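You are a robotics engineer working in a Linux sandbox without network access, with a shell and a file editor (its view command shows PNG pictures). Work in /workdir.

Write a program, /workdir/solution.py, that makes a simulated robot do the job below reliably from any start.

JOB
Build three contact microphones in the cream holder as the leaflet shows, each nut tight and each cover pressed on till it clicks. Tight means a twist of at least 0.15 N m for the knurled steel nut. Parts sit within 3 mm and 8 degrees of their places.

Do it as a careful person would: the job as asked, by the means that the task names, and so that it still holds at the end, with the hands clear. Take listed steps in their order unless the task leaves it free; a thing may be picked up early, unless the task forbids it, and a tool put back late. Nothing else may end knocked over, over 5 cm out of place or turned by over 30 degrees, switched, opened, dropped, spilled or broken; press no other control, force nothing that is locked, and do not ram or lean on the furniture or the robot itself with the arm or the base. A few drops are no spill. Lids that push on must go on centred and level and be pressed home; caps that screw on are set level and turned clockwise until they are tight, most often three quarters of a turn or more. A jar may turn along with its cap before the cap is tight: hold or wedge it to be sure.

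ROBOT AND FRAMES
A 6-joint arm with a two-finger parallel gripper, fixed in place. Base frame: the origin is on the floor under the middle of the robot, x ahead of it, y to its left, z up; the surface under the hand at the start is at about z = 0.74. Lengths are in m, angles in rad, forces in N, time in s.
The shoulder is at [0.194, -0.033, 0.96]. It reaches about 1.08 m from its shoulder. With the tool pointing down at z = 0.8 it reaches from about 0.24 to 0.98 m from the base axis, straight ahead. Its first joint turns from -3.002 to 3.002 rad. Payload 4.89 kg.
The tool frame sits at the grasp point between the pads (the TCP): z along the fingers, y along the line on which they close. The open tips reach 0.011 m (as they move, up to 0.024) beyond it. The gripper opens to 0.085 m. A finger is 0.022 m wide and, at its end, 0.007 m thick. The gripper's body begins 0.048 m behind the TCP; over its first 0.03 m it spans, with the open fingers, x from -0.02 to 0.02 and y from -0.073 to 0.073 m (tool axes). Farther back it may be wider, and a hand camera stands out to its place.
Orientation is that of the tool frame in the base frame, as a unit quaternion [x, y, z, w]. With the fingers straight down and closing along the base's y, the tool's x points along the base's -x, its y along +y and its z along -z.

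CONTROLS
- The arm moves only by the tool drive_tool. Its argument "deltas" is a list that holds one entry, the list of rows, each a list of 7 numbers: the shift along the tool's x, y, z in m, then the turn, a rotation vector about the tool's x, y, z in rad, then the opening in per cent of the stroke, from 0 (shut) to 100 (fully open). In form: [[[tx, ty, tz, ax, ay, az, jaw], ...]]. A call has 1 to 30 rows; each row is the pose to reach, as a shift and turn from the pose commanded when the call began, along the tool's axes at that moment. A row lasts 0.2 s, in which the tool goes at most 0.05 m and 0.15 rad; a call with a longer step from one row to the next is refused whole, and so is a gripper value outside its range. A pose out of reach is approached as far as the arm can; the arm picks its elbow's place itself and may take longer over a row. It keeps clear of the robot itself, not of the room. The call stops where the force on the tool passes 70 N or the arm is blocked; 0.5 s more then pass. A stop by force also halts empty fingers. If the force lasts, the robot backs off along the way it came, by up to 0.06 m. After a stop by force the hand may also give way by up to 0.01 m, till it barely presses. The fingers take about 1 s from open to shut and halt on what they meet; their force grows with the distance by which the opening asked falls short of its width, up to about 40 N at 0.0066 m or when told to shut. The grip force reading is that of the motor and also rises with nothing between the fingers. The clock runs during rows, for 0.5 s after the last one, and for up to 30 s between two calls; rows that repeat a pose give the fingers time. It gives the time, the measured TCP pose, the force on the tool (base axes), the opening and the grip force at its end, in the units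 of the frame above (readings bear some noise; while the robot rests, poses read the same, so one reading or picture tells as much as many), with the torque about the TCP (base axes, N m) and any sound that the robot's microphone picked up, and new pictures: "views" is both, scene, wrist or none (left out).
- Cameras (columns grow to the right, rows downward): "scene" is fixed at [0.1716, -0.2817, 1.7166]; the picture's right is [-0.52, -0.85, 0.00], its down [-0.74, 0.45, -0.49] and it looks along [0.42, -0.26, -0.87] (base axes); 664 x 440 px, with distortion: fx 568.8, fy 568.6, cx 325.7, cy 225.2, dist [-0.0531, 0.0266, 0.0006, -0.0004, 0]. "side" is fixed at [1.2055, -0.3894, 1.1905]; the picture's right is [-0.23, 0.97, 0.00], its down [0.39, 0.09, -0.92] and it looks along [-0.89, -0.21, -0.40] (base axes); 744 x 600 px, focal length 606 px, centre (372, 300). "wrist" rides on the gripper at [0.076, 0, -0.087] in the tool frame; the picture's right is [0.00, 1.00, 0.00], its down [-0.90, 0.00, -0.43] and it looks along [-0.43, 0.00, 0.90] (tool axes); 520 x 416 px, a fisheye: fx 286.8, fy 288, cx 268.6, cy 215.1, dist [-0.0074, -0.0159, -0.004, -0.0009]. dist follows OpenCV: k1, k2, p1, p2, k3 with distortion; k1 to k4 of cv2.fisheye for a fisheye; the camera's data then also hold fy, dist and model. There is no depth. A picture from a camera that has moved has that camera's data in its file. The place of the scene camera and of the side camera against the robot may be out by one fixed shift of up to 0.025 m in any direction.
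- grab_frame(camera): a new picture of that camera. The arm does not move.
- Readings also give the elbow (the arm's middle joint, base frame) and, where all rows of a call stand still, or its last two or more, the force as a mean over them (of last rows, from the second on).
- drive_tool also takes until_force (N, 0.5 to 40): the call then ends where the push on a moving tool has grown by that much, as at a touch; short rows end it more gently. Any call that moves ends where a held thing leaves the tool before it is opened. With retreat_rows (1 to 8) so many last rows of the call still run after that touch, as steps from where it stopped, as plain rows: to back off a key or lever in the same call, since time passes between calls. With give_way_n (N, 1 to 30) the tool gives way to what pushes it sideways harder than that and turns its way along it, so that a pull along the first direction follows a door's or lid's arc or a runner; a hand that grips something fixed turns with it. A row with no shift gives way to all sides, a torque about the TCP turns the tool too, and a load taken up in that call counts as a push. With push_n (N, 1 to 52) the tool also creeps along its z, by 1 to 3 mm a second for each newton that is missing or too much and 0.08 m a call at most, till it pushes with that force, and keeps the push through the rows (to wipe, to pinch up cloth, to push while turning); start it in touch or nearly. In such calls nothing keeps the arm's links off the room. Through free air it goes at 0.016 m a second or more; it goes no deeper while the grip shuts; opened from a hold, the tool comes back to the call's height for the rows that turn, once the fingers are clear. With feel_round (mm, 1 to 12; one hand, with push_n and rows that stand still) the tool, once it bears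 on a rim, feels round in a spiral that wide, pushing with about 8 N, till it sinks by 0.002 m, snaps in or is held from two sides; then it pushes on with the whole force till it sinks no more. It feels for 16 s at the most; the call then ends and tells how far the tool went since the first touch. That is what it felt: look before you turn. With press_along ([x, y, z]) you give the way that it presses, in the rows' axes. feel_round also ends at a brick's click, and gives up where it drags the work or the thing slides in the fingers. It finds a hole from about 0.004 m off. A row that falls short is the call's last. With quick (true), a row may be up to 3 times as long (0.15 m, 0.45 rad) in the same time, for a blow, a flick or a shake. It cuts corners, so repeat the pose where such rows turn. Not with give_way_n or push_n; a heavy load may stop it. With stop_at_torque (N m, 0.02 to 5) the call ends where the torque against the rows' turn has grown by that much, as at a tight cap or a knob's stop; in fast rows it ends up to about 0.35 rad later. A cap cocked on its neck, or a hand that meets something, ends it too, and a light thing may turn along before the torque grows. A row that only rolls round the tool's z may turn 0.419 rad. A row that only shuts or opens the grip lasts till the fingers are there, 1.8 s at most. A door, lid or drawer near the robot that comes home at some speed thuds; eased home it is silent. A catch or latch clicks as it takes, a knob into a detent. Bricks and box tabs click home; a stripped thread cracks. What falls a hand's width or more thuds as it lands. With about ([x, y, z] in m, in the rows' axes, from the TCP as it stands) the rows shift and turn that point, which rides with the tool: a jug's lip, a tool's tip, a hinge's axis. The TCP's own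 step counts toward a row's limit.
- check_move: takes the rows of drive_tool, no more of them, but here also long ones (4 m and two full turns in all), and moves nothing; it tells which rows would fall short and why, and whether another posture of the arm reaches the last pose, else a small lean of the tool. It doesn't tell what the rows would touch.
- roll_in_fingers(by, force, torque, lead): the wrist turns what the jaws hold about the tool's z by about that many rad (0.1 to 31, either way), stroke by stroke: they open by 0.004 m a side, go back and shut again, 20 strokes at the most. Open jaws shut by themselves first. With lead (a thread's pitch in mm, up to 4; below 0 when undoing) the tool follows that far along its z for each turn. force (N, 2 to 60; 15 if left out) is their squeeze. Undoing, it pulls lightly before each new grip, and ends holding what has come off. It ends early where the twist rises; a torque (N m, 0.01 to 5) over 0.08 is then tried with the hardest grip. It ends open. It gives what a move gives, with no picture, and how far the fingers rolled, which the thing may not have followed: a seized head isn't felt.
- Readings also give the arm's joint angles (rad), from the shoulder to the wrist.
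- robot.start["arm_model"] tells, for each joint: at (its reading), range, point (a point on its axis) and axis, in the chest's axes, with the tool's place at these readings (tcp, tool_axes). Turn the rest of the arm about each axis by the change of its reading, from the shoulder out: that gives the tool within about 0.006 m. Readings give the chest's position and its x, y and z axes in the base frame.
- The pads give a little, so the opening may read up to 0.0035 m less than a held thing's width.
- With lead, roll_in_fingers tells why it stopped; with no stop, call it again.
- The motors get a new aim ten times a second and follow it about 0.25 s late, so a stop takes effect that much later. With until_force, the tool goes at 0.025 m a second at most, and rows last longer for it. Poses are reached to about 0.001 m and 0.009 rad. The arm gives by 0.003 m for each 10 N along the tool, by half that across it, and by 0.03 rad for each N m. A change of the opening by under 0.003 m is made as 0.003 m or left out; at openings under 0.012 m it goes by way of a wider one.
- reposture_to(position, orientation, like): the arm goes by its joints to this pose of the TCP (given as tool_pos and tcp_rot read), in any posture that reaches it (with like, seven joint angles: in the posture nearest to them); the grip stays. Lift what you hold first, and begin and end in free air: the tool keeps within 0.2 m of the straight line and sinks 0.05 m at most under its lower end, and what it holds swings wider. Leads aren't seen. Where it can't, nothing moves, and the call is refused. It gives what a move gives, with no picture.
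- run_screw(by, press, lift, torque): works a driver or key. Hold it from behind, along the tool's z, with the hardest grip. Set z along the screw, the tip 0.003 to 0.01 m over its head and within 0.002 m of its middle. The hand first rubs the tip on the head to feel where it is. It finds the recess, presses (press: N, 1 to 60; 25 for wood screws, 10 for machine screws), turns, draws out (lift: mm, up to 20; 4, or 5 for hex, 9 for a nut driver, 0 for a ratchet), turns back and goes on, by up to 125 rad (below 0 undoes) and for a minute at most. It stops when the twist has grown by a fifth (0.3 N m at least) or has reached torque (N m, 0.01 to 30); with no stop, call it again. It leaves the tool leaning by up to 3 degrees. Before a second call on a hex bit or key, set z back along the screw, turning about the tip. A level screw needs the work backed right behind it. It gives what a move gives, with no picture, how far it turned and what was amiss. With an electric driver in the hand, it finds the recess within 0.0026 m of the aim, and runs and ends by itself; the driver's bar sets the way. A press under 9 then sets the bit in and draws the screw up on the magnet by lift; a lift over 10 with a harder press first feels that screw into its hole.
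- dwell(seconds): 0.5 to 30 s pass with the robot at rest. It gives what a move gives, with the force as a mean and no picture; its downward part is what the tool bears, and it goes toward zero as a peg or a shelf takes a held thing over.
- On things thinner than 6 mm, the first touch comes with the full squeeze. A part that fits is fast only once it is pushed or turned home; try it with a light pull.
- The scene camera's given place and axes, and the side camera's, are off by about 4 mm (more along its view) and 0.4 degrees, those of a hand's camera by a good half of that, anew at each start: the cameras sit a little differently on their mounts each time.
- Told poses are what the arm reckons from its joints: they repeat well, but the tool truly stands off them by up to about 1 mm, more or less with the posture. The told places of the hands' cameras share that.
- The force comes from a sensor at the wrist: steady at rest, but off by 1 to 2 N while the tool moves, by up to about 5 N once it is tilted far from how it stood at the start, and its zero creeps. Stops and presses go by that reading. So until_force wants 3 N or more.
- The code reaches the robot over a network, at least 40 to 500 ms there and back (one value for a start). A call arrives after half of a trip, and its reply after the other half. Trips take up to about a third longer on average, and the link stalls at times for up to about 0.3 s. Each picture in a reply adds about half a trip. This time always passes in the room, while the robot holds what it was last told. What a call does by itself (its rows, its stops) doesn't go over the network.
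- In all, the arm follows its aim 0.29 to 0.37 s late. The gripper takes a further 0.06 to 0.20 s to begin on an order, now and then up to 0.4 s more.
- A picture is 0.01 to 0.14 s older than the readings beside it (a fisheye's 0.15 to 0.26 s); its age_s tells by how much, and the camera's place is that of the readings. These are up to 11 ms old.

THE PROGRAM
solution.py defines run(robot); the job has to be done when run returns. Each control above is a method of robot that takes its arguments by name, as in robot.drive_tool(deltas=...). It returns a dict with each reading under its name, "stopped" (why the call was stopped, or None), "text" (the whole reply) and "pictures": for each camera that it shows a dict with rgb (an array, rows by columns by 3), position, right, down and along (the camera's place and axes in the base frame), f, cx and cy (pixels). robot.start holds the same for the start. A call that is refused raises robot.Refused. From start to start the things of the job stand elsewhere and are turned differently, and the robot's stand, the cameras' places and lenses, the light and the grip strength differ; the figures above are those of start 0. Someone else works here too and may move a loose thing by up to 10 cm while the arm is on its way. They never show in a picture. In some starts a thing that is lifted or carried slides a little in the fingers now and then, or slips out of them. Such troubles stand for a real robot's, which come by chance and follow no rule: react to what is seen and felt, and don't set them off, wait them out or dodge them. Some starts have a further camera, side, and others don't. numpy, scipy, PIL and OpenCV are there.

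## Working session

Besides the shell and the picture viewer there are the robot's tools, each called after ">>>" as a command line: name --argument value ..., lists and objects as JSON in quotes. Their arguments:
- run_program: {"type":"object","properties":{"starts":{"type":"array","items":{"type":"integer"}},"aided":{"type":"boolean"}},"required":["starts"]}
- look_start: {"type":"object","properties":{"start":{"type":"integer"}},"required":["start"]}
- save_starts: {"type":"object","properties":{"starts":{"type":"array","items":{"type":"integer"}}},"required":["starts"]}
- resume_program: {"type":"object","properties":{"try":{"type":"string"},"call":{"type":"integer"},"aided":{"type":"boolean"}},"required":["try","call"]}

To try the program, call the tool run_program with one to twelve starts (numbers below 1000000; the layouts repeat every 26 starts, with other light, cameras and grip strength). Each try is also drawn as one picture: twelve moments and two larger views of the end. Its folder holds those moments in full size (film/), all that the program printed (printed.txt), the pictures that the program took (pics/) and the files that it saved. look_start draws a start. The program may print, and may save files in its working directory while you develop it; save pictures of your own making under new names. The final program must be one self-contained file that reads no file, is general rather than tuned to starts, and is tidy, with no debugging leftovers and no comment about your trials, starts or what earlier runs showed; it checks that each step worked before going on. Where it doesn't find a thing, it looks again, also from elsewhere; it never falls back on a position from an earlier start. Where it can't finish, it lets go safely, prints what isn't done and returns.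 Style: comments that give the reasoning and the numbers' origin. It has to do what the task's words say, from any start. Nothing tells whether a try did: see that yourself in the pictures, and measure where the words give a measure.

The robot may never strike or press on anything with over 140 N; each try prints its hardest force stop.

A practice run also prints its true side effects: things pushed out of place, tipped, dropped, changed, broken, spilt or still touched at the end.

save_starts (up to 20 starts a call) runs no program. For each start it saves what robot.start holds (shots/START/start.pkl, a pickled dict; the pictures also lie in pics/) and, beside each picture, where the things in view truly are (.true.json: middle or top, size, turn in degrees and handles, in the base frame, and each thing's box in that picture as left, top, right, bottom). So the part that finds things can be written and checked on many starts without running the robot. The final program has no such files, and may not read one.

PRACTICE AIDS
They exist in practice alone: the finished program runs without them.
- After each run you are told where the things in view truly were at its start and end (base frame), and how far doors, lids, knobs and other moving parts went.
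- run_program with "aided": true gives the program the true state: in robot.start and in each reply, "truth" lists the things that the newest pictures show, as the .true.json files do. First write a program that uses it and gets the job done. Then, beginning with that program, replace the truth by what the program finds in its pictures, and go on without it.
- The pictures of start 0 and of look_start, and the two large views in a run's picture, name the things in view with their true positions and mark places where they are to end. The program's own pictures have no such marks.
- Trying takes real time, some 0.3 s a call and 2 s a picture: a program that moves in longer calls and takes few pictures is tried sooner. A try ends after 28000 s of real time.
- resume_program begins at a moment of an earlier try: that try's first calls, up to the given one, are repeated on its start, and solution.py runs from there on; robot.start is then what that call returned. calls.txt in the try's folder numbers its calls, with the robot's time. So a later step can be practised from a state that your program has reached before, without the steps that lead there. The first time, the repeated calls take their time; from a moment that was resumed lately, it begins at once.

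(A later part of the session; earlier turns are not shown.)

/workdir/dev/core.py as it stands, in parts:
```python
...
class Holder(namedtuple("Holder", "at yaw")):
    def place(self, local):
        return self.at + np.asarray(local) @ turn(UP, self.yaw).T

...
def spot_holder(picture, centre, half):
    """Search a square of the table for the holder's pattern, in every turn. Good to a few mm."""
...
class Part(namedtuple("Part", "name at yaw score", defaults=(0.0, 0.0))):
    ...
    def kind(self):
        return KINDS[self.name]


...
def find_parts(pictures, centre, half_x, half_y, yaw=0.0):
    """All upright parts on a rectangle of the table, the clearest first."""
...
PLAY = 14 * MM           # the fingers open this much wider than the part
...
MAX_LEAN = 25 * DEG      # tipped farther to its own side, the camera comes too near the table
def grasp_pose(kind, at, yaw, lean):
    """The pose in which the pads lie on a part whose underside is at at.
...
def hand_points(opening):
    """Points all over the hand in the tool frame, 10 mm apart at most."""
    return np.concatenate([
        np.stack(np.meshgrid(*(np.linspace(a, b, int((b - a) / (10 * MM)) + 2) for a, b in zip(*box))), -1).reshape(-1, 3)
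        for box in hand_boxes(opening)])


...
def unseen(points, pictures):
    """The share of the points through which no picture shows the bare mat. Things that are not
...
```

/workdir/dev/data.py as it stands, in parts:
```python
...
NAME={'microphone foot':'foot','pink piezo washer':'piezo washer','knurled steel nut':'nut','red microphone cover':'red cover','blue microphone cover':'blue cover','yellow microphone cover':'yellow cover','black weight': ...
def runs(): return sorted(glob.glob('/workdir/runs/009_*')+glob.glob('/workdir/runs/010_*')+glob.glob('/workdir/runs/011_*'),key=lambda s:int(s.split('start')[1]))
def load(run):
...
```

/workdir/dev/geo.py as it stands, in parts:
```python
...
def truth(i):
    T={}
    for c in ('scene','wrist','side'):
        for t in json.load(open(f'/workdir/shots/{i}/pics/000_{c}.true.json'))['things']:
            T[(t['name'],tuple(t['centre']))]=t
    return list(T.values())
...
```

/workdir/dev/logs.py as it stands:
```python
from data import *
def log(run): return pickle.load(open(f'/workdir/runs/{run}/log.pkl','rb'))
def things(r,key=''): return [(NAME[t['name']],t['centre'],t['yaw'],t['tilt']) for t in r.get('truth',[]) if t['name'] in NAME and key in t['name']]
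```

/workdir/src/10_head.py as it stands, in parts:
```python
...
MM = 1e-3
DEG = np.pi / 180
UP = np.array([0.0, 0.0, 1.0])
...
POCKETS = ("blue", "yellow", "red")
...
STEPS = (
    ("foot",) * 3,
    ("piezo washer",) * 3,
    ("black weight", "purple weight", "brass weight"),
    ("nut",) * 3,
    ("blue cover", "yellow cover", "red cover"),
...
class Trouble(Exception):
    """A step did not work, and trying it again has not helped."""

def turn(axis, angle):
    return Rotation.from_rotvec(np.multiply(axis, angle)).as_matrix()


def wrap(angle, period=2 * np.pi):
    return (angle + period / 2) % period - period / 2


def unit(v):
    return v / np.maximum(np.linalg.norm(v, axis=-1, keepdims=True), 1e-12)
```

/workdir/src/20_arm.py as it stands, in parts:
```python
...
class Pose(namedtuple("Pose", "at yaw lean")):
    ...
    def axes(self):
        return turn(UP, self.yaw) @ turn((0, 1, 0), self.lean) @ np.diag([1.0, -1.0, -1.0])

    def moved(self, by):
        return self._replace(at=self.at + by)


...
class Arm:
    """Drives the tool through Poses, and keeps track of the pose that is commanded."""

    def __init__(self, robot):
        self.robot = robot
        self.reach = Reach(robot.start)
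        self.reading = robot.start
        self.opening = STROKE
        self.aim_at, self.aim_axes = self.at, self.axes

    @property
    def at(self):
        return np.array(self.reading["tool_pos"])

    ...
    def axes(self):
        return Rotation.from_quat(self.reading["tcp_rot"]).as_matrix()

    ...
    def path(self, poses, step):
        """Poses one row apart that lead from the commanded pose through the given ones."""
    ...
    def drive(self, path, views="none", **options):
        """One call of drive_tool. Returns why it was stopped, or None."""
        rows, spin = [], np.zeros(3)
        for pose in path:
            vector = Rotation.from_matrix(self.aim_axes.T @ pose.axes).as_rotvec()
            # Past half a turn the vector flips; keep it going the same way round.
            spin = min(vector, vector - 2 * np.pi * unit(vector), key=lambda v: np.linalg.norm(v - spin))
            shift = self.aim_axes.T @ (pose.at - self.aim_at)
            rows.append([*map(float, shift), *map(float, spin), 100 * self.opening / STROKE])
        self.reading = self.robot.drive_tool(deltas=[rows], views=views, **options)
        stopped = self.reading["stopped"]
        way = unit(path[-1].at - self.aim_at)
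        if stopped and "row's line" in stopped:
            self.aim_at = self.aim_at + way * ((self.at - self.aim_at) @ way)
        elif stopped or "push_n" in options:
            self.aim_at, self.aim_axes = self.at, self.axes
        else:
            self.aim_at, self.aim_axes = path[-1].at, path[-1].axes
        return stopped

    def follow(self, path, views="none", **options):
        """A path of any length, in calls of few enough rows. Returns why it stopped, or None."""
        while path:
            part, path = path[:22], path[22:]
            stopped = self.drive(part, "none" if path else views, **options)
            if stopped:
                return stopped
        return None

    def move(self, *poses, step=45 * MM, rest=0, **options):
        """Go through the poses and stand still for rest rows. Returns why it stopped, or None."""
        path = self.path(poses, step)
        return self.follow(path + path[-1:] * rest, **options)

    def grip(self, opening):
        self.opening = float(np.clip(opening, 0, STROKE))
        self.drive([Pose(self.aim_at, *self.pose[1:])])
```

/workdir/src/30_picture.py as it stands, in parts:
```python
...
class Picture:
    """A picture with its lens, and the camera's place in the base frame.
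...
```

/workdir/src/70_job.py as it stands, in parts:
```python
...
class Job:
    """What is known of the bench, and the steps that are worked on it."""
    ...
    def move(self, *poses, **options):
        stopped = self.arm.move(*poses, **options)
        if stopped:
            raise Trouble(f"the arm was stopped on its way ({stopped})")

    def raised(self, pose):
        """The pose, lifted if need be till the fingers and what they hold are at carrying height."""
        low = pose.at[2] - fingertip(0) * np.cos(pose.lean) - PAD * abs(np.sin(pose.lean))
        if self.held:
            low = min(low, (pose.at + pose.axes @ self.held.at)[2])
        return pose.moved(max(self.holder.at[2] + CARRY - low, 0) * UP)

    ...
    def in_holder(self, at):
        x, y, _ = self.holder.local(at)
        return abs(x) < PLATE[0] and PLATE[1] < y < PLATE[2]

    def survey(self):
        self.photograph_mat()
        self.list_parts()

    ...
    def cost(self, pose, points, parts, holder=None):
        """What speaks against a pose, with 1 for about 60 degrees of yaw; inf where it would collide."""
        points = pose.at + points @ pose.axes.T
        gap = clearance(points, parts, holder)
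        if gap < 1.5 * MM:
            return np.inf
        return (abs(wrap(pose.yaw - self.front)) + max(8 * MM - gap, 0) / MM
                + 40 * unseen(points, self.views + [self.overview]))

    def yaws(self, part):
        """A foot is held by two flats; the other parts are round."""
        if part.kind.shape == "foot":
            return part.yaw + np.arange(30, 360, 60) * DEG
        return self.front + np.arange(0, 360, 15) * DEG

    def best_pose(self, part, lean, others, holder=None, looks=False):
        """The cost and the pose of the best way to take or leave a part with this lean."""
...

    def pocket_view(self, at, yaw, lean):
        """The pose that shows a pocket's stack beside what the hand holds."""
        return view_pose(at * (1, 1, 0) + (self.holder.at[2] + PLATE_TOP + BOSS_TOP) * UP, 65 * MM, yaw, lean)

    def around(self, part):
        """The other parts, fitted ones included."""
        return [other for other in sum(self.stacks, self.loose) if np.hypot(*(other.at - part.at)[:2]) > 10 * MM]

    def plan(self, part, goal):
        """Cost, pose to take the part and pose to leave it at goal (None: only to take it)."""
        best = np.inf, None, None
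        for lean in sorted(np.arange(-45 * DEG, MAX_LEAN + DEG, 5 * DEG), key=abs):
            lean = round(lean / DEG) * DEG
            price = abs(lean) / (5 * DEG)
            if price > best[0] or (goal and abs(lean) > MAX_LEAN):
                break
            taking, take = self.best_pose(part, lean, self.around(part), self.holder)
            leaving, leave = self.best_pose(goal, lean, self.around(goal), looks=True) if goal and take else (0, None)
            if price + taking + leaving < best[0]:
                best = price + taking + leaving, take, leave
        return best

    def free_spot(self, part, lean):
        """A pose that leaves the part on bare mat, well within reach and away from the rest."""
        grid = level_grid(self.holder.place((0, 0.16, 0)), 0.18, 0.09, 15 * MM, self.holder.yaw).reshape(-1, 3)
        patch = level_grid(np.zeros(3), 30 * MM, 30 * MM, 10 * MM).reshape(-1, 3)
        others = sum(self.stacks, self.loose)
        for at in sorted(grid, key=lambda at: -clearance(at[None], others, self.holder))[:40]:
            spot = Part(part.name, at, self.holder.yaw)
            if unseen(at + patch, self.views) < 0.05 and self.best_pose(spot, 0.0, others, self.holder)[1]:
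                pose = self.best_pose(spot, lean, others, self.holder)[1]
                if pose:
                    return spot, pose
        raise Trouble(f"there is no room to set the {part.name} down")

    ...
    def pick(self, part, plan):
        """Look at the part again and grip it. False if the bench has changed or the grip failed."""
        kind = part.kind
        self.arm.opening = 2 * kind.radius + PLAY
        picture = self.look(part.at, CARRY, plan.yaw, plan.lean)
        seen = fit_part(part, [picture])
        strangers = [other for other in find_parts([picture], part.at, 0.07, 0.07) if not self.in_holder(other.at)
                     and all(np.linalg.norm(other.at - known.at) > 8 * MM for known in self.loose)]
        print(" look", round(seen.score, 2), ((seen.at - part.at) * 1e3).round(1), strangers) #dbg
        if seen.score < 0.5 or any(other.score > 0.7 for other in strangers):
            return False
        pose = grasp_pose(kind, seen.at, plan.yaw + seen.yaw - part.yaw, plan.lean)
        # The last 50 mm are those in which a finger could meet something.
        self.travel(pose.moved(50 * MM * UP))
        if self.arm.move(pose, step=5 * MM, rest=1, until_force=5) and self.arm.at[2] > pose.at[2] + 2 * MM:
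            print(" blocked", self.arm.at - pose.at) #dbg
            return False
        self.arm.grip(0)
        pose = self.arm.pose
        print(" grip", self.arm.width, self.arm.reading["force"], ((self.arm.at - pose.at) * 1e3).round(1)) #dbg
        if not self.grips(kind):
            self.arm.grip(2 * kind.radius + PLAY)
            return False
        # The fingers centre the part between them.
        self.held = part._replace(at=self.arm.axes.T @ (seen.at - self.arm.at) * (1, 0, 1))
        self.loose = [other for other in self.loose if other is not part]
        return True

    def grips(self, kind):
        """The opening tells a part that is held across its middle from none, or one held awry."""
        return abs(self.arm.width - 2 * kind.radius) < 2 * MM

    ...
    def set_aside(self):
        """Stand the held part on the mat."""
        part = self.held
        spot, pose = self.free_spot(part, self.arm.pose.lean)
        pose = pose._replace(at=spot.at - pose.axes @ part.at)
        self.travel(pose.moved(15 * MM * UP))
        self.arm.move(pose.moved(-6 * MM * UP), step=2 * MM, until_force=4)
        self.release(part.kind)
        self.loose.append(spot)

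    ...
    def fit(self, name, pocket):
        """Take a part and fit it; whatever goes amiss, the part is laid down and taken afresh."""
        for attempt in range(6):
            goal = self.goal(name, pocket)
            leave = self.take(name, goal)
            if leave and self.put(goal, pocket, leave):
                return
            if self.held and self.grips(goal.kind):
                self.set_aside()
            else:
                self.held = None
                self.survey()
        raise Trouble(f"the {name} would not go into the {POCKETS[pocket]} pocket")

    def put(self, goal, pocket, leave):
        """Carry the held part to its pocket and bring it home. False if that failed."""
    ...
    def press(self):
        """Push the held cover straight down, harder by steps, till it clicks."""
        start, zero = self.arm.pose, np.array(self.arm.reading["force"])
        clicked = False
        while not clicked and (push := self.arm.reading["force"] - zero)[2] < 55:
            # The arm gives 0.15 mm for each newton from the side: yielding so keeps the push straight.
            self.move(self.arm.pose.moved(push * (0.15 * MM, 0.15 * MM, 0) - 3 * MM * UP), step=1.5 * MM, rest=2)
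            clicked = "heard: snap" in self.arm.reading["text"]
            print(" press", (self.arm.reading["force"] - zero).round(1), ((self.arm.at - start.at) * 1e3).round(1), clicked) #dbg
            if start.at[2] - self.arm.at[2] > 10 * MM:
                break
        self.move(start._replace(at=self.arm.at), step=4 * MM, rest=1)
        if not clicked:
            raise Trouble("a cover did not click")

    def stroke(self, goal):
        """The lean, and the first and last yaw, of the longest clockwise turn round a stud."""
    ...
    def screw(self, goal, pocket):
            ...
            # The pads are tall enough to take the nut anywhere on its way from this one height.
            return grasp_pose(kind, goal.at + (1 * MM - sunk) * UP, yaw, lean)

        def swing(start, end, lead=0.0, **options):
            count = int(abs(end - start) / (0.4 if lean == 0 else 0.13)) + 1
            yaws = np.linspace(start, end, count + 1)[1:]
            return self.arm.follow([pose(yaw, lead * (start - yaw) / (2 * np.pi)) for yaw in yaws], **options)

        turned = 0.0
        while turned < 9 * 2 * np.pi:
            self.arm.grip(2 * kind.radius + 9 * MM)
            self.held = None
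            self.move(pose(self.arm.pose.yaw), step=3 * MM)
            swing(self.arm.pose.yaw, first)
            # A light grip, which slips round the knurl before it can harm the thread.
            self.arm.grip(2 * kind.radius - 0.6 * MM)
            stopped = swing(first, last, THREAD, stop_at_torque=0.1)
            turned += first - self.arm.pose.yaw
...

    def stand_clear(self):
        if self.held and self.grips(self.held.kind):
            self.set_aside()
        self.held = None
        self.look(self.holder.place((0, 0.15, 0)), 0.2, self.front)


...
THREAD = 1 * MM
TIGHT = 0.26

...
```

```bash
cd /workdir && python3 - <<'E'
p='/workdir/src/20_arm.py'; s=open(p).read()
s=s.replace('''        self.aim_at, self.aim_axes = self.at, self.axes

    @property
    def at(self):''','''        self.aim_at, self.aim_axes = self.at, self.axes
        self.doubt = self.SCATTER.copy()     # covariance of the aim's error: shift, then turn

    @property
    def at(self):''')
s=s.replace('''    """Drives the tool through Poses, and keeps track of the pose that is commanded."""
''','''    """Drives the tool through Poses.

    Rows count from the commanded pose, which the robot does not tell and from which the measured
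    one scatters. So the commanded pose, the aim, is reckoned here and checked in free air.
    """

    SCATTER = np.diag([0.4 * MM] * 3 + [0.004] * 3) ** 2
''')
a=s.index('        way = unit(path[-1].at - self.aim_at)'); b=s.index('    def follow(')
s=s[:a]+'''        before, way = self.aim_at, unit(path[-1].at - self.aim_at)
        if not stopped:
            self.aim_at, self.aim_axes = path[-1].at, path[-1].axes
        elif "row's line" in stopped:
            self.aim_at = before + way * ((self.at - before) @ way)
            self.doubt[:3, :3] += np.outer(way, way) * (0.5 * MM) ** 2
        else:
            self.aim_at, self.aim_axes, self.doubt = self.at, self.axes, 100 * self.SCATTER
        # An error in the aim's turn grows into one of place along the way.
        growth = np.eye(6)
        growth[:3, 3:] = np.cross(self.aim_at - before, np.eye(3))
        self.doubt = growth @ self.doubt @ growth.T
        return stopped

    def check_aim(self):
        """With nothing touching the hand, draw the aim towards the measured pose: a Kalman step."""
        error = np.r_[self.at - self.aim_at, Rotation.from_matrix(self.axes @ self.aim_axes.T).as_rotvec()]
        self.doubt += 0.01 * self.SCATTER
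        gain = self.doubt @ np.linalg.inv(self.doubt + self.SCATTER)
        shift, spin = np.split(gain @ error, 2)
        self.aim_at, self.aim_axes = self.aim_at + shift, turn(spin, 1) @ self.aim_axes
        self.doubt -= gain @ self.doubt

'''+s[b:]
open(p,'w').write(s)

p='/workdir/src/10_head.py'; s=open(p).read()
s=s.replace('''def turn(axis''','''class Slipped(Exception):
    """The held part has left the fingers."""


def turn(axis''')
open(p,'w').write(s)

p='/workdir/src/70_job.py'; s=open(p).read()
s=s.replace('''        stopped = self.arm.move(*poses, **options)
        if stopped:
            raise Trouble(f"the arm was stopped on its way ({stopped})")
''','''        """A move through free air."""
        stopped = self.arm.move(*poses, **options)
        if stopped and "left the tool" in stopped:
            raise Slipped
        if stopped:
            raise Trouble(f"the arm was stopped on its way ({stopped})")
        self.arm.check_aim()
''')
s=s.replace('''        return (abs(wrap(pose.yaw - self.front)) + max(8 * MM - gap, 0) / MM
                + 40 * unseen(points, self.views + [self.overview]))
''','''        # The leaflet leans away, and all else is low: what matters is the lowest 0.12 m.
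        doubt = unseen(points[points[:, 2] < self.holder.at[2] + 0.12], self.views + [self.overview])
        return 0.25 * abs(wrap(pose.yaw - self.front)) + 0.4 * max(6 * MM - gap, 0) / MM + 6 * np.sqrt(doubt)
''')
s=s.replace('with 1 for about 60 degrees of yaw; inf','with 1 for 5 degrees of lean; inf')
a=s.index('    def yaws(self, part):'); b=s.index('    def pocket_view')
s=s[:a]+'''    def best_pose(self, part, lean, taking):
        """The cost and the pose of the best way to take or to leave a part with this lean."""
        points, others = hand_points(2 * part.kind.radius + PLAY), self.around(part)
        in_pocket = self.in_holder(part.at)
        choices = [(self.front + angle * DEG, 0) for angle in range(0, 360, 15)]
        if part.kind.shape == "foot":
            # A foot is held by two flats. If need be, the closing fingers turn it by 10 degrees.
            choices = [(part.yaw + (angle + skew) * DEG, 0.3 * abs(skew)) for angle in range(30, 360, 60)
                       for skew in ((0, -10, 10) if taking else (0,))]
        best = np.inf, None
        for yaw, price in choices:
            pose = grasp_pose(part.kind, part.at, yaw, lean)
            needed = [pose, self.raised(pose).moved(part.kind.hold * UP)]
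            if in_pocket:
                needed.append(self.pocket_view(part.at, yaw, lean))
            if price < best[0] and all(map(self.reach.allows, needed)):
                cost = price + self.cost(pose, points, others, None if in_pocket else self.holder)
                best = min(best, (cost, pose), key=lambda choice: choice[0])
        return best

'''+s[b:]
s=s.replace("self.best_pose(part, lean, self.around(part), self.holder)","self.best_pose(part, lean, True)")
s=s.replace("self.best_pose(goal, lean, self.around(goal), looks=True)","self.best_pose(goal, lean, False)")
s=s.replace("self.best_pose(spot, 0.0, others, self.holder)[1]","self.best_pose(spot, 0.0, True)[1]")
s=s.replace("self.best_pose(spot, lean, others, self.holder)[1]","self.best_pose(spot, lean, False)[1]")
s=s.replace("np.arange(-45 * DEG, MAX_LEAN + DEG, 5 * DEG), key=abs):\n            lean = round(lean / DEG) * DEG\n","np.arange(-50, 30, 5) * DEG, key=abs):\n")
s=s.replace("(goal and abs(lean) > MAX_LEAN)","(goal and abs(lean) > MAX_LEAN + DEG)")
s=s.replace('''        self.arm.grip(2 * kind.radius + PLAY)
        self.held = None

''','''        self.arm.grip(2 * kind.radius + PLAY)
        self.arm.check_aim()
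        self.held = None

''')
s=s.replace('''            leave = self.take(name, goal)
            if leave and self.put(goal, pocket, leave):
                return
            if self.held and self.grips(goal.kind):
                self.set_aside()
            else:
                self.held = None
                self.survey()
''','''            try:
                leave = self.take(name, goal)
                if leave and self.put(goal, pocket, leave):
                    return
                self.set_aside()
            except Slipped:
                print(" slipped", self.arm.width, self.arm.at) #dbg
                self.held = None
                self.survey()
''')
s=s.replace('''        part = self.held
        spot, pose''','''        part = self.held
        if self.arm.width < 2 * MM:
            raise Slipped
        spot, pose''')
s=s.replace('''            self.move(self.arm.pose.moved(push * (0.15''','''            self.arm.move(self.arm.pose.moved(push * (0.15''')
a=s.index('        turned = 0.0\n'); b=s.index('    def stand_clear')
s=s[:a]+'''        def let_go():
            self.arm.grip(2 * kind.radius + 9 * MM)
            self.move(pose(self.arm.pose.yaw), step=3 * MM, rest=1)

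        self.held, turned = None, 0.0
        for _ in range(int(9 * 2 * np.pi / (first - last)) + 3):
            let_go()
            swing(self.arm.pose.yaw, first)
            self.arm.check_aim()
            # A light grip, which slips round the knurl before it can harm the thread.
            self.arm.grip(2 * kind.radius - 1.7 * MM)
            stopped = swing(first, last, THREAD, stop_at_torque=0.1)
            turned += first - self.arm.pose.yaw
            print(" turn", round(turned / 2 / np.pi, 2), self.arm.width, self.arm.reading["grasp_force"], self.arm.reading["force"], self.arm.reading["wrist_torque"], stopped and stopped[:50]) #dbg
            if stopped and "torque" in stopped:
                let_go()
                start = min(first, max(self.arm.pose.yaw, last + 90 * DEG))
                swing(self.arm.pose.yaw, start)
                self.arm.grip(0)
                zero, twists = self.arm.reading["wrist_torque"][2], []
                for yaw in np.arange(start, max(last, start - 90 * DEG), -2.5 * DEG)[1:]:
                    self.arm.move(pose(yaw), rest=2)
                    twists.append(self.arm.reading["wrist_torque"][2] - zero)
                    if twists[-1] > TIGHT or (len(twists) > 10 and max(twists) < 0.08):
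                        break
                print(" twist", np.round(twists, 2)) #dbg
                if twists[-1] > TIGHT:
                    return
        raise Trouble(f"the nut in the {POCKETS[pocket]} pocket did not come tight")

'''+s[b:]
s=s.replace("TIGHT = 0.26","TIGHT = 0.255")
open(p,'w').write(s)

p='/workdir/src/30_picture.py'; s=open(p).read()
open(p,'w').write(s)
E
cat > dev/plantest.py <<'E'
from logs import *
import geo,json,time
class Fake:
    def __init__(s,start): s.start=start
def true_gap(pose,kind,L,h):
    pts=pose.at+hand_points(2*kind.radius+PLAY)@pose.axes.T
    cage=h.place((0.3175,0.195,0)); g=np.maximum(np.hypot(*(pts-cage).T[:2])-.024,pts[:,2]-.818).min()
    l=np.inf
    if L:
        q=(pts-L['centre'])@turn(UP,(L['yaw']-180)*DEG); sx,sy,sz=L['size']
        if sx<sy: sx,sy=sy,sx
        n=unit(np.array([0,sz,sy])); l=np.maximum(q@n,abs(q[:,0])-sx/2).min()
    return g,l
for run in runs():
    if not os.path.exists(run+'/log.pkl') or '011_' in run: continue
    h,pics,T,s0=load(run); n=int(run.split('start')[1])
    L=[t for t in geo.truth(n) if 'microphone leaflet' in t['name']]+[t for r in pickle.load(open(run+'/log.pkl','rb')) for t in r.get('truth',[]) if 'microphone leaflet' in t['name']]
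    L=L[0] if L else None
    j=Job(Fake(s0)); j.holder=h; j.views=[p for t,p in pics if t.startswith('survey')]
    j.overview=Picture(s0['pictures']['scene']); _,r=spot_holder(j.overview,h.at,.2); j.overview.at=j.overview.at+h.at-r.at
    j.loose=find_parts(j.views,h.place((0,.11,0)),.36,.28)
    out=[];G=[];t0=time.time()
    for step in STEPS:
        for k,name in enumerate(step):
            goal=j.goal(name,k); ch=[p for p in j.loose if p.name==name]
            plans=[(*j.plan(p,goal),p) for p in ch]
            if not any(p[1] for p in plans): plans=[(*j.plan(p,None),p) for p in ch]
            c,take,leave,p=min(plans,key=lambda p:p[0])
            j.loose=[q for q in j.loose if q is not p]; j.stacks[k].append(goal)
            if not take: out.append('FAIL'); continue
            G.append(true_gap(take,p.kind,L,h))
            out.append(f"{wrap(take.yaw)/DEG:.0f}"+(f"/{take.lean/DEG:.0f}" if take.lean else '')+('' if leave and abs(wrap(leave.yaw-j.front))<.01 else f">{wrap(leave.yaw)/DEG:.0f}" if leave else '>RELAY'))
    print(n,f'{time.time()-t0:.0f}s',(np.min(G,0)*1e3).round(0),' '.join(out),[tuple(int(round(v/DEG)) for v in j.stroke(j.goal('nut',k))) for k in (2,)])
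print(L)
E
sed -i "s#glob.glob('/workdir/runs/011_\*')#[]#" dev/data.py; ./py dev/plantest.py | grep -v "^parts"
```

```text
0 8s [51. 90.] 70 123 -64/5 90>75 75 60/5>120 75>75 60 75/5>105 30>60 90 -120/5>105 90>75 120 75/5>105 [(0, 285, -50)]
1 6s [22. 19.] -119 -130 130/15 60>75 75 -120>105 15>75 165 90>105 90>60 15 150>105 -0>75 105 90>105 [(0, 275, -60)]
2 7s [36. 70.] 2 82 89>-30 105 135 -75>-45 -105 90 60>-45 45 -105 15>-45 180/-5 120 75>-45 [(0, 275, -55)]
3 5s [ 36. 136.] 78 88/10 120/15>150 90>75 30/-5>-90 150/-10>-45 FAIL 90/-5>-90 60/15>105 90>60 -0/10 -0/15>105 90>60 90/-5>-90 165/15>105 [(16, 175, 75)]
4 6s [15. 71.] 89 -97 96 90>75 90 -30>105 90>75 90 105>105 90>60 -0 -15>120 45>60 -0 -0>120 [(0, 275, -60)]
5 7s [18. 54.] 116 101 136 90 15>75 -90>105 -0 -75>75 45>105 30 -105>75 135 -0>75 90>75 90>105 [(0, 270, -65)]
6 8s [15. 25.] 123>30 27 -176 90>75 90>75 -0>105 60>75 -0>75 -0>105 150 90 15>120 -120>60 105 105>120 [(0, 280, -55)]
7 5s [15. 66.] 35 137>-90 130/20 90>75 15>60 60/-5>-90 90>75 90/5 90/10>105 60>75 -120>-90 90/10>105 30>75 90>-90 15/10>105 [(8, 185, 55)]
8 7s [30. 87.] -162 121 -95 90>60 15 90/-5>105 90>60 -45 90>105 90>60 150 15>105 90>60 90 -0>120 [(0, 280, -50)]
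9 7s [15. 30.] 91>30 43 -143>150 90>45 90 90>120 75>60 105 15>120 -90>60 -90 105>105 15>60 135 105>120 [(0, 285, -50)]
10 5s [22. 42.] -22 31/-5>-90 -43/-40>RELAY 90 90/-5>-90 60/15>120 -75>75 30/-5>-90 90/15>105 90>105 90/10>105 60/15 -120>75 45/-5>-105 0/15>105 [(16, 175, 75)]
11 6s [71. 23.] 140 61 175 90 -90 135/5 90 90 30 90 105>75 -0 -0 105 30 [(0, 285, -50)]
12 8s [ 36. 106.] 83>30 120 2>150 -120>45 30 45>135 60>45 90 30>120 90>30 75 120>120 75>45 0>75 90>135 [(0, 280, -55)]
13 6s [23. 41.] 114 82 101/15>30 90>75 60>75 -90/5>120 90>75 150 30>-45 90>75 -135 15>-45 0>75 105 0/5>120 [(0, 275, -55)]
{'name': 'microphone leaflet', 'centre': [0.442, -0.997, 0.873], 'size': [0.42, 0.193, 0.265], 'yaw': 165.0, 'tilt': 0, 'foot_top_z': [0.74, 1.005]}
```

```bash
cd /workdir && cat build.sh py && cat src/10_head.py src/20_arm.py
```

```text
#!/bin/sh
# usage: build.sh [extra dev files appended]
cd /workdir
cat src/*.py > dev/core.py
cat src/*.py "$@" > solution.py
python3 -m py_compile solution.py && wc -l solution.py
#!/bin/sh
cd /workdir; cat src/*.py > dev/core.py; PYTHONPATH=/workdir/dev:$PYTHONPATH exec python3 "$@"
"""Build three contact microphones in the cream holder.

The leaflet's steps: a foot into each pocket, a piezo washer on each stud, the weights (black at
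the blue label, purple at the yellow, brass at the red), a nut on each stud, and the covers by
the colours of the labels.

The holder is the calibration target for the hand camera. Every part is then found by fitting
its edges in that camera's pictures, looked at again before it is gripped and while it is held,
set down by touch, and checked in a last picture. Lengths are in m, angles in rad.
"""
from collections import namedtuple

import cv2
import numpy as np
from scipy.optimize import least_squares
from scipy.spatial.transform import Rotation

MM = 1e-3
DEG = np.pi / 180
UP = np.array([0.0, 0.0, 1.0])
TABLE_Z = 0.74                   # as the job tells it; a touch gives the exact height

# The holder, in its own frame: origin on the table under the middle pocket, x from the blue
# pocket to the red one, y towards the labels. Measured by triangulation with the hand camera.
PITCH = 72 * MM
PLATE = (107.4 * MM, -31.5 * MM, 46.0 * MM)      # half length, back edge, front edge
LABEL = (14 * MM, 30.8 * MM, 42.8 * MM)          # the same for a label
PLATE_TOP = 10 * MM                              # also the floor of the pockets
LABEL_TOP = 10.4 * MM
RIM_TOP = 16 * MM
POCKETS = ("blue", "yellow", "red")

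# The parts, measured the same way. A foot is a hexagon, a round boss on it, and the stud.
HEX_FLAT, HEX_TOP = 16 * MM, 16 * MM             # middle to flat, height
BOSS_RADIUS, BOSS_TOP = 13 * MM, 22 * MM
STUD_RADIUS, STUD_TOP = 2.5 * MM, 48 * MM
HOLE_RADIUS = 3.05 * MM

# seat: the height of the part's underside over the pocket's floor once it is home.
# hold: the height of the fingertips over that underside. They clear the table under a ring by
# 1.5 mm and the pocket's rim round a foot by 2 mm, and leave a cover's mouth free.
# top, side: the colours of the part, typical of the hand camera.
Kind = namedtuple("Kind", "shape radius height seat hold top side")
KINDS = {name: Kind(shape, *np.multiply(sizes, MM), top, side) for name, shape, sizes, top, side in (
    ("foot", "foot", (16.0, 48, 0, 8), (155, 158, 158), (45, 70, 58)),
    ("piezo washer", "ring", (11.2, 8, 22, 1.5), (225, 158, 170), (87, 63, 63)),
    ("black weight", "ring", (11.2, 10, 30, 1.5), (42, 46, 48), (7, 17, 12)),
    ("purple weight", "ring", (11.2, 10, 30, 1.5), (118, 85, 192), (36, 30, 70)),
    ("brass weight", "ring", (11.2, 10, 30, 1.5), (178, 145, 62), (61, 65, 16)),
    ("nut", "ring", (12.05, 9, 40, 1.5), (155, 158, 158), (45, 70, 58)),
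    ("blue cover", "cover", (16.3, 38, 16, 12), (78, 124, 220), (34, 74, 130)),
    ("yellow cover", "cover", (16.3, 38, 16, 12), (235, 213, 75), (150, 134, 27)),
    ("red cover", "cover", (16.3, 38, 16, 12), (212, 75, 70), (133, 47, 36)),
)}

# The leaflet's steps 2 to 6, each for the blue, the yellow and the red pocket.
STEPS = (
    ("foot",) * 3,
    ("piezo washer",) * 3,
    ("black weight", "purple weight", "brass weight"),
    ("nut",) * 3,
    ("blue cover", "yellow cover", "red cover"),
)


class Trouble(Exception):
    """A step did not work, and trying it again has not helped."""


class Slipped(Exception):
    """The held part has left the fingers."""


def turn(axis, angle):
    return Rotation.from_rotvec(np.multiply(axis, angle)).as_matrix()


def wrap(angle, period=2 * np.pi):
    return (angle + period / 2) % period - period / 2


def unit(v):
    return v / np.maximum(np.linalg.norm(v, axis=-1, keepdims=True), 1e-12)


# ------------------------------------------------------------------------------------ the arm

STROKE = 85 * MM
CAMERA_AT = np.array([76 * MM, 0.0, -87 * MM])   # in the tool frame, as the job tells it


class Pose(namedtuple("Pose", "at yaw lean")):
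    """A pose of the tool whose fingers close along a level line.

    yaw is the bearing of the camera's side of the hand; lean tips the wrist towards that side.
    A part that is set down with the lean that it was taken with stays upright.
    """

    @property
    def axes(self):
        return turn(UP, self.yaw) @ turn((0, 1, 0), self.lean) @ np.diag([1.0, -1.0, -1.0])

    def moved(self, by):
        return self._replace(at=self.at + by)


def fingertip(opening):
    """How far the tips stand beyond the TCP: 11 mm open, 24 mm shut, on an arc of 57 mm."""
    return np.sqrt(0.0572 ** 2 - (opening / 2 - 0.0055) ** 2) - 0.0328


def hand_boxes(opening):
    """Boxes (low corner, high corner) in the tool frame that enclose fingers, body and camera."""
    gap, tip = opening / 2, fingertip(opening)
    boxes = [((-40 * MM, -45 * MM, -150 * MM), (40 * MM, 45 * MM, -62 * MM)),
             ((-20 * MM, -70 * MM, -90 * MM), (20 * MM, 70 * MM, -45 * MM)),
             ((55 * MM, -22 * MM, -125 * MM), (108 * MM, 22 * MM, -77 * MM))]
    # A finger thickens from its pad to its knuckle: half width, thickness, span above the tip.
    for half, thick, low, high in np.array([(11, 8, 0, 15), (11, 17, 15, 38), (20, 32, 38, 70)]) * MM:
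        boxes.append(((-half, gap, tip - high), (half, gap + thick, tip - low)))
        boxes.append(((-half, -gap - thick, tip - high), (half, -gap, tip - low)))
    return np.array(boxes)


class Reach:
    """Closed-form kinematics of the arm, with the lengths taken from the robot's own model."""

    MIN_BEND = 0.28      # an elbow straighter than this moves too coarsely for fine work
    MAX_ROLL = 2.95      # the last joint ends at 3.054

    def __init__(self, start):
        model = start["arm_model"]
        point = np.array(model["point"]) + start["chest position"]
        across, along = np.array(model["axis"][1]), np.array(model["axis"][6])
        tcp = np.array(model["tcp"]) + start["chest position"]

        def span(a, b, *axes):
            v = b - a
            return np.linalg.norm(v - sum(axis * (v @ axis) for axis in axes))

        self.shoulder = point[0]
        self.offset = (point[6] - point[0]) @ across
        self.upper = span(point[1], point[3], across)
        self.fore = span(point[3], point[4], across)
        self.wrist = span(point[4], point[6], across, along)
        self.tool = (tcp - point[5]) @ along

    def joints(self, pose):
        """The bearing of the arm's plane, the elbow's bend (0 if too far) and the last joint."""
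        axes = pose.axes
        centre = pose.at - self.tool * axes[:, 2] - self.shoulder
        radius = max(np.hypot(*centre[:2]), self.offset)
        bearing = np.arctan2(centre[1], centre[0]) - np.arcsin(self.offset / radius)
        across = np.array([-np.sin(bearing), np.cos(bearing), 0.0])
        out = unit(np.cross(axes[:, 2], across))
        length = np.linalg.norm(centre - self.wrist * out - self.offset * across)
        bend = (length ** 2 - self.upper ** 2 - self.fore ** 2) / (2 * self.upper * self.fore)
        roll = np.arctan2(out @ axes[:, 1], -out @ axes[:, 0])
        return bearing, np.arccos(np.clip(bend, -1, 1)), roll

    def allows(self, pose, min_bend=MIN_BEND):
        _, bend, roll = self.joints(pose)
        return bend >= min_bend and abs(roll) <= self.MAX_ROLL

    def unwound(self, pose):
        """The same pose, with the yaw counted so that blending two yaws keeps off the joint's end."""
        bearing, _, roll = self.joints(pose)
        near = bearing + np.pi - roll
        return pose._replace(yaw=near + wrap(pose.yaw - near))


class Arm:
    """Drives the tool through Poses.

    Rows count from the commanded pose, which the robot does not tell and from which the measured
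    one scatters. So the commanded pose, the aim, is reckoned here and checked in free air.
    """

    SCATTER = np.diag([0.4 * MM] * 3 + [0.004] * 3) ** 2

    def __init__(self, robot):
        self.robot = robot
        self.reach = Reach(robot.start)
        self.reading = robot.start
        self.opening = STROKE
        self.aim_at, self.aim_axes = self.at, self.axes
        self.doubt = self.SCATTER.copy()     # covariance of the aim's error: shift, then turn

    @property
    def at(self):
        return np.array(self.reading["tool_pos"])

    @property
    def axes(self):
        return Rotation.from_quat(self.reading["tcp_rot"]).as_matrix()

    @property
    def width(self):
        return self.reading["grip_width"]

    @property
    def pose(self):
        """The commanded pose."""
        x, y, z = self.aim_axes.T
        yaw = np.arctan2(y[0], -y[1])
        return self.reach.unwound(Pose(self.aim_at, yaw, np.arctan2(-x[2], -z[2])))

    def path(self, poses, step):
        """Poses one row apart that lead from the commanded pose through the given ones."""
        path, last = [], self.pose
        for pose in map(self.reach.unwound, poses):
            swing = np.hypot(pose.yaw - last.yaw, pose.lean - last.lean)
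            # A row may turn 0.15 rad, or 0.419 if it is a pure roll.
            shift = np.linalg.norm(pose.at - last.at)
            rolls = max(abs(pose.lean), abs(last.lean)) < 1e-6 and shift < 2 * MM
            count = max(1, int(np.ceil(max(shift / step, swing / (0.4 if rolls else 0.135)))))
            path += [Pose(*(a + (b - a) * (k + 1) / count for a, b in zip(last, pose)))
                     for k in range(count)]
            last = pose
        return path

    def drive(self, path, views="none", **options):
        """One call of drive_tool. Returns why it was stopped, or None."""
        rows, spin = [], np.zeros(3)
        for pose in path:
            vector = Rotation.from_matrix(self.aim_axes.T @ pose.axes).as_rotvec()
            # Past half a turn the vector flips; keep it going the same way round.
            spin = min(vector, vector - 2 * np.pi * unit(vector), key=lambda v: np.linalg.norm(v - spin))
            shift = self.aim_axes.T @ (pose.at - self.aim_at)
            rows.append([*map(float, shift), *map(float, spin), 100 * self.opening / STROKE])
        self.reading = self.robot.drive_tool(deltas=[rows], views=views, **options)
        stopped = self.reading["stopped"]
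        before, way = self.aim_at, unit(path[-1].at - self.aim_at)
        if not stopped:
            self.aim_at, self.aim_axes = path[-1].at, path[-1].axes
        elif "row's line" in stopped:
            self.aim_at = before + way * ((self.at - before) @ way)
            self.doubt[:3, :3] += np.outer(way, way) * (0.5 * MM) ** 2
        else:
            self.aim_at, self.aim_axes, self.doubt = self.at, self.axes, 100 * self.SCATTER
        # An error in the aim's turn grows into one of place along the way.
        growth = np.eye(6)
        growth[:3, 3:] = np.cross(self.aim_at - before, np.eye(3))
        self.doubt = growth @ self.doubt @ growth.T
        return stopped

    def check_aim(self):
        """With nothing touching the hand, draw the aim towards the measured pose: a Kalman step."""
        error = np.r_[self.at - self.aim_at, Rotation.from_matrix(self.axes @ self.aim_axes.T).as_rotvec()]
        self.doubt += 0.01 * self.SCATTER
        gain = self.doubt @ np.linalg.inv(self.doubt + self.SCATTER)
        shift, spin = np.split(gain @ error, 2)
        self.aim_at, self.aim_axes = self.aim_at + shift, turn(spin, 1) @ self.aim_axes
        self.doubt -= gain @ self.doubt

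    def follow(self, path, views="none", **options):
        """A path of any length, in calls of few enough rows. Returns why it stopped, or None."""
        while path:
            part, path = path[:22], path[22:]
            stopped = self.drive(part, "none" if path else views, **options)
            if stopped:
                return stopped
        return None

    def move(self, *poses, step=45 * MM, rest=0, **options):
        """Go through the poses and stand still for rest rows. Returns why it stopped, or None."""
        path = self.path(poses, step)
        return self.follow(path + path[-1:] * rest, **options)

    def grip(self, opening):
        self.opening = float(np.clip(opening, 0, STROKE))
        self.drive([Pose(self.aim_at, *self.pose[1:])])
```

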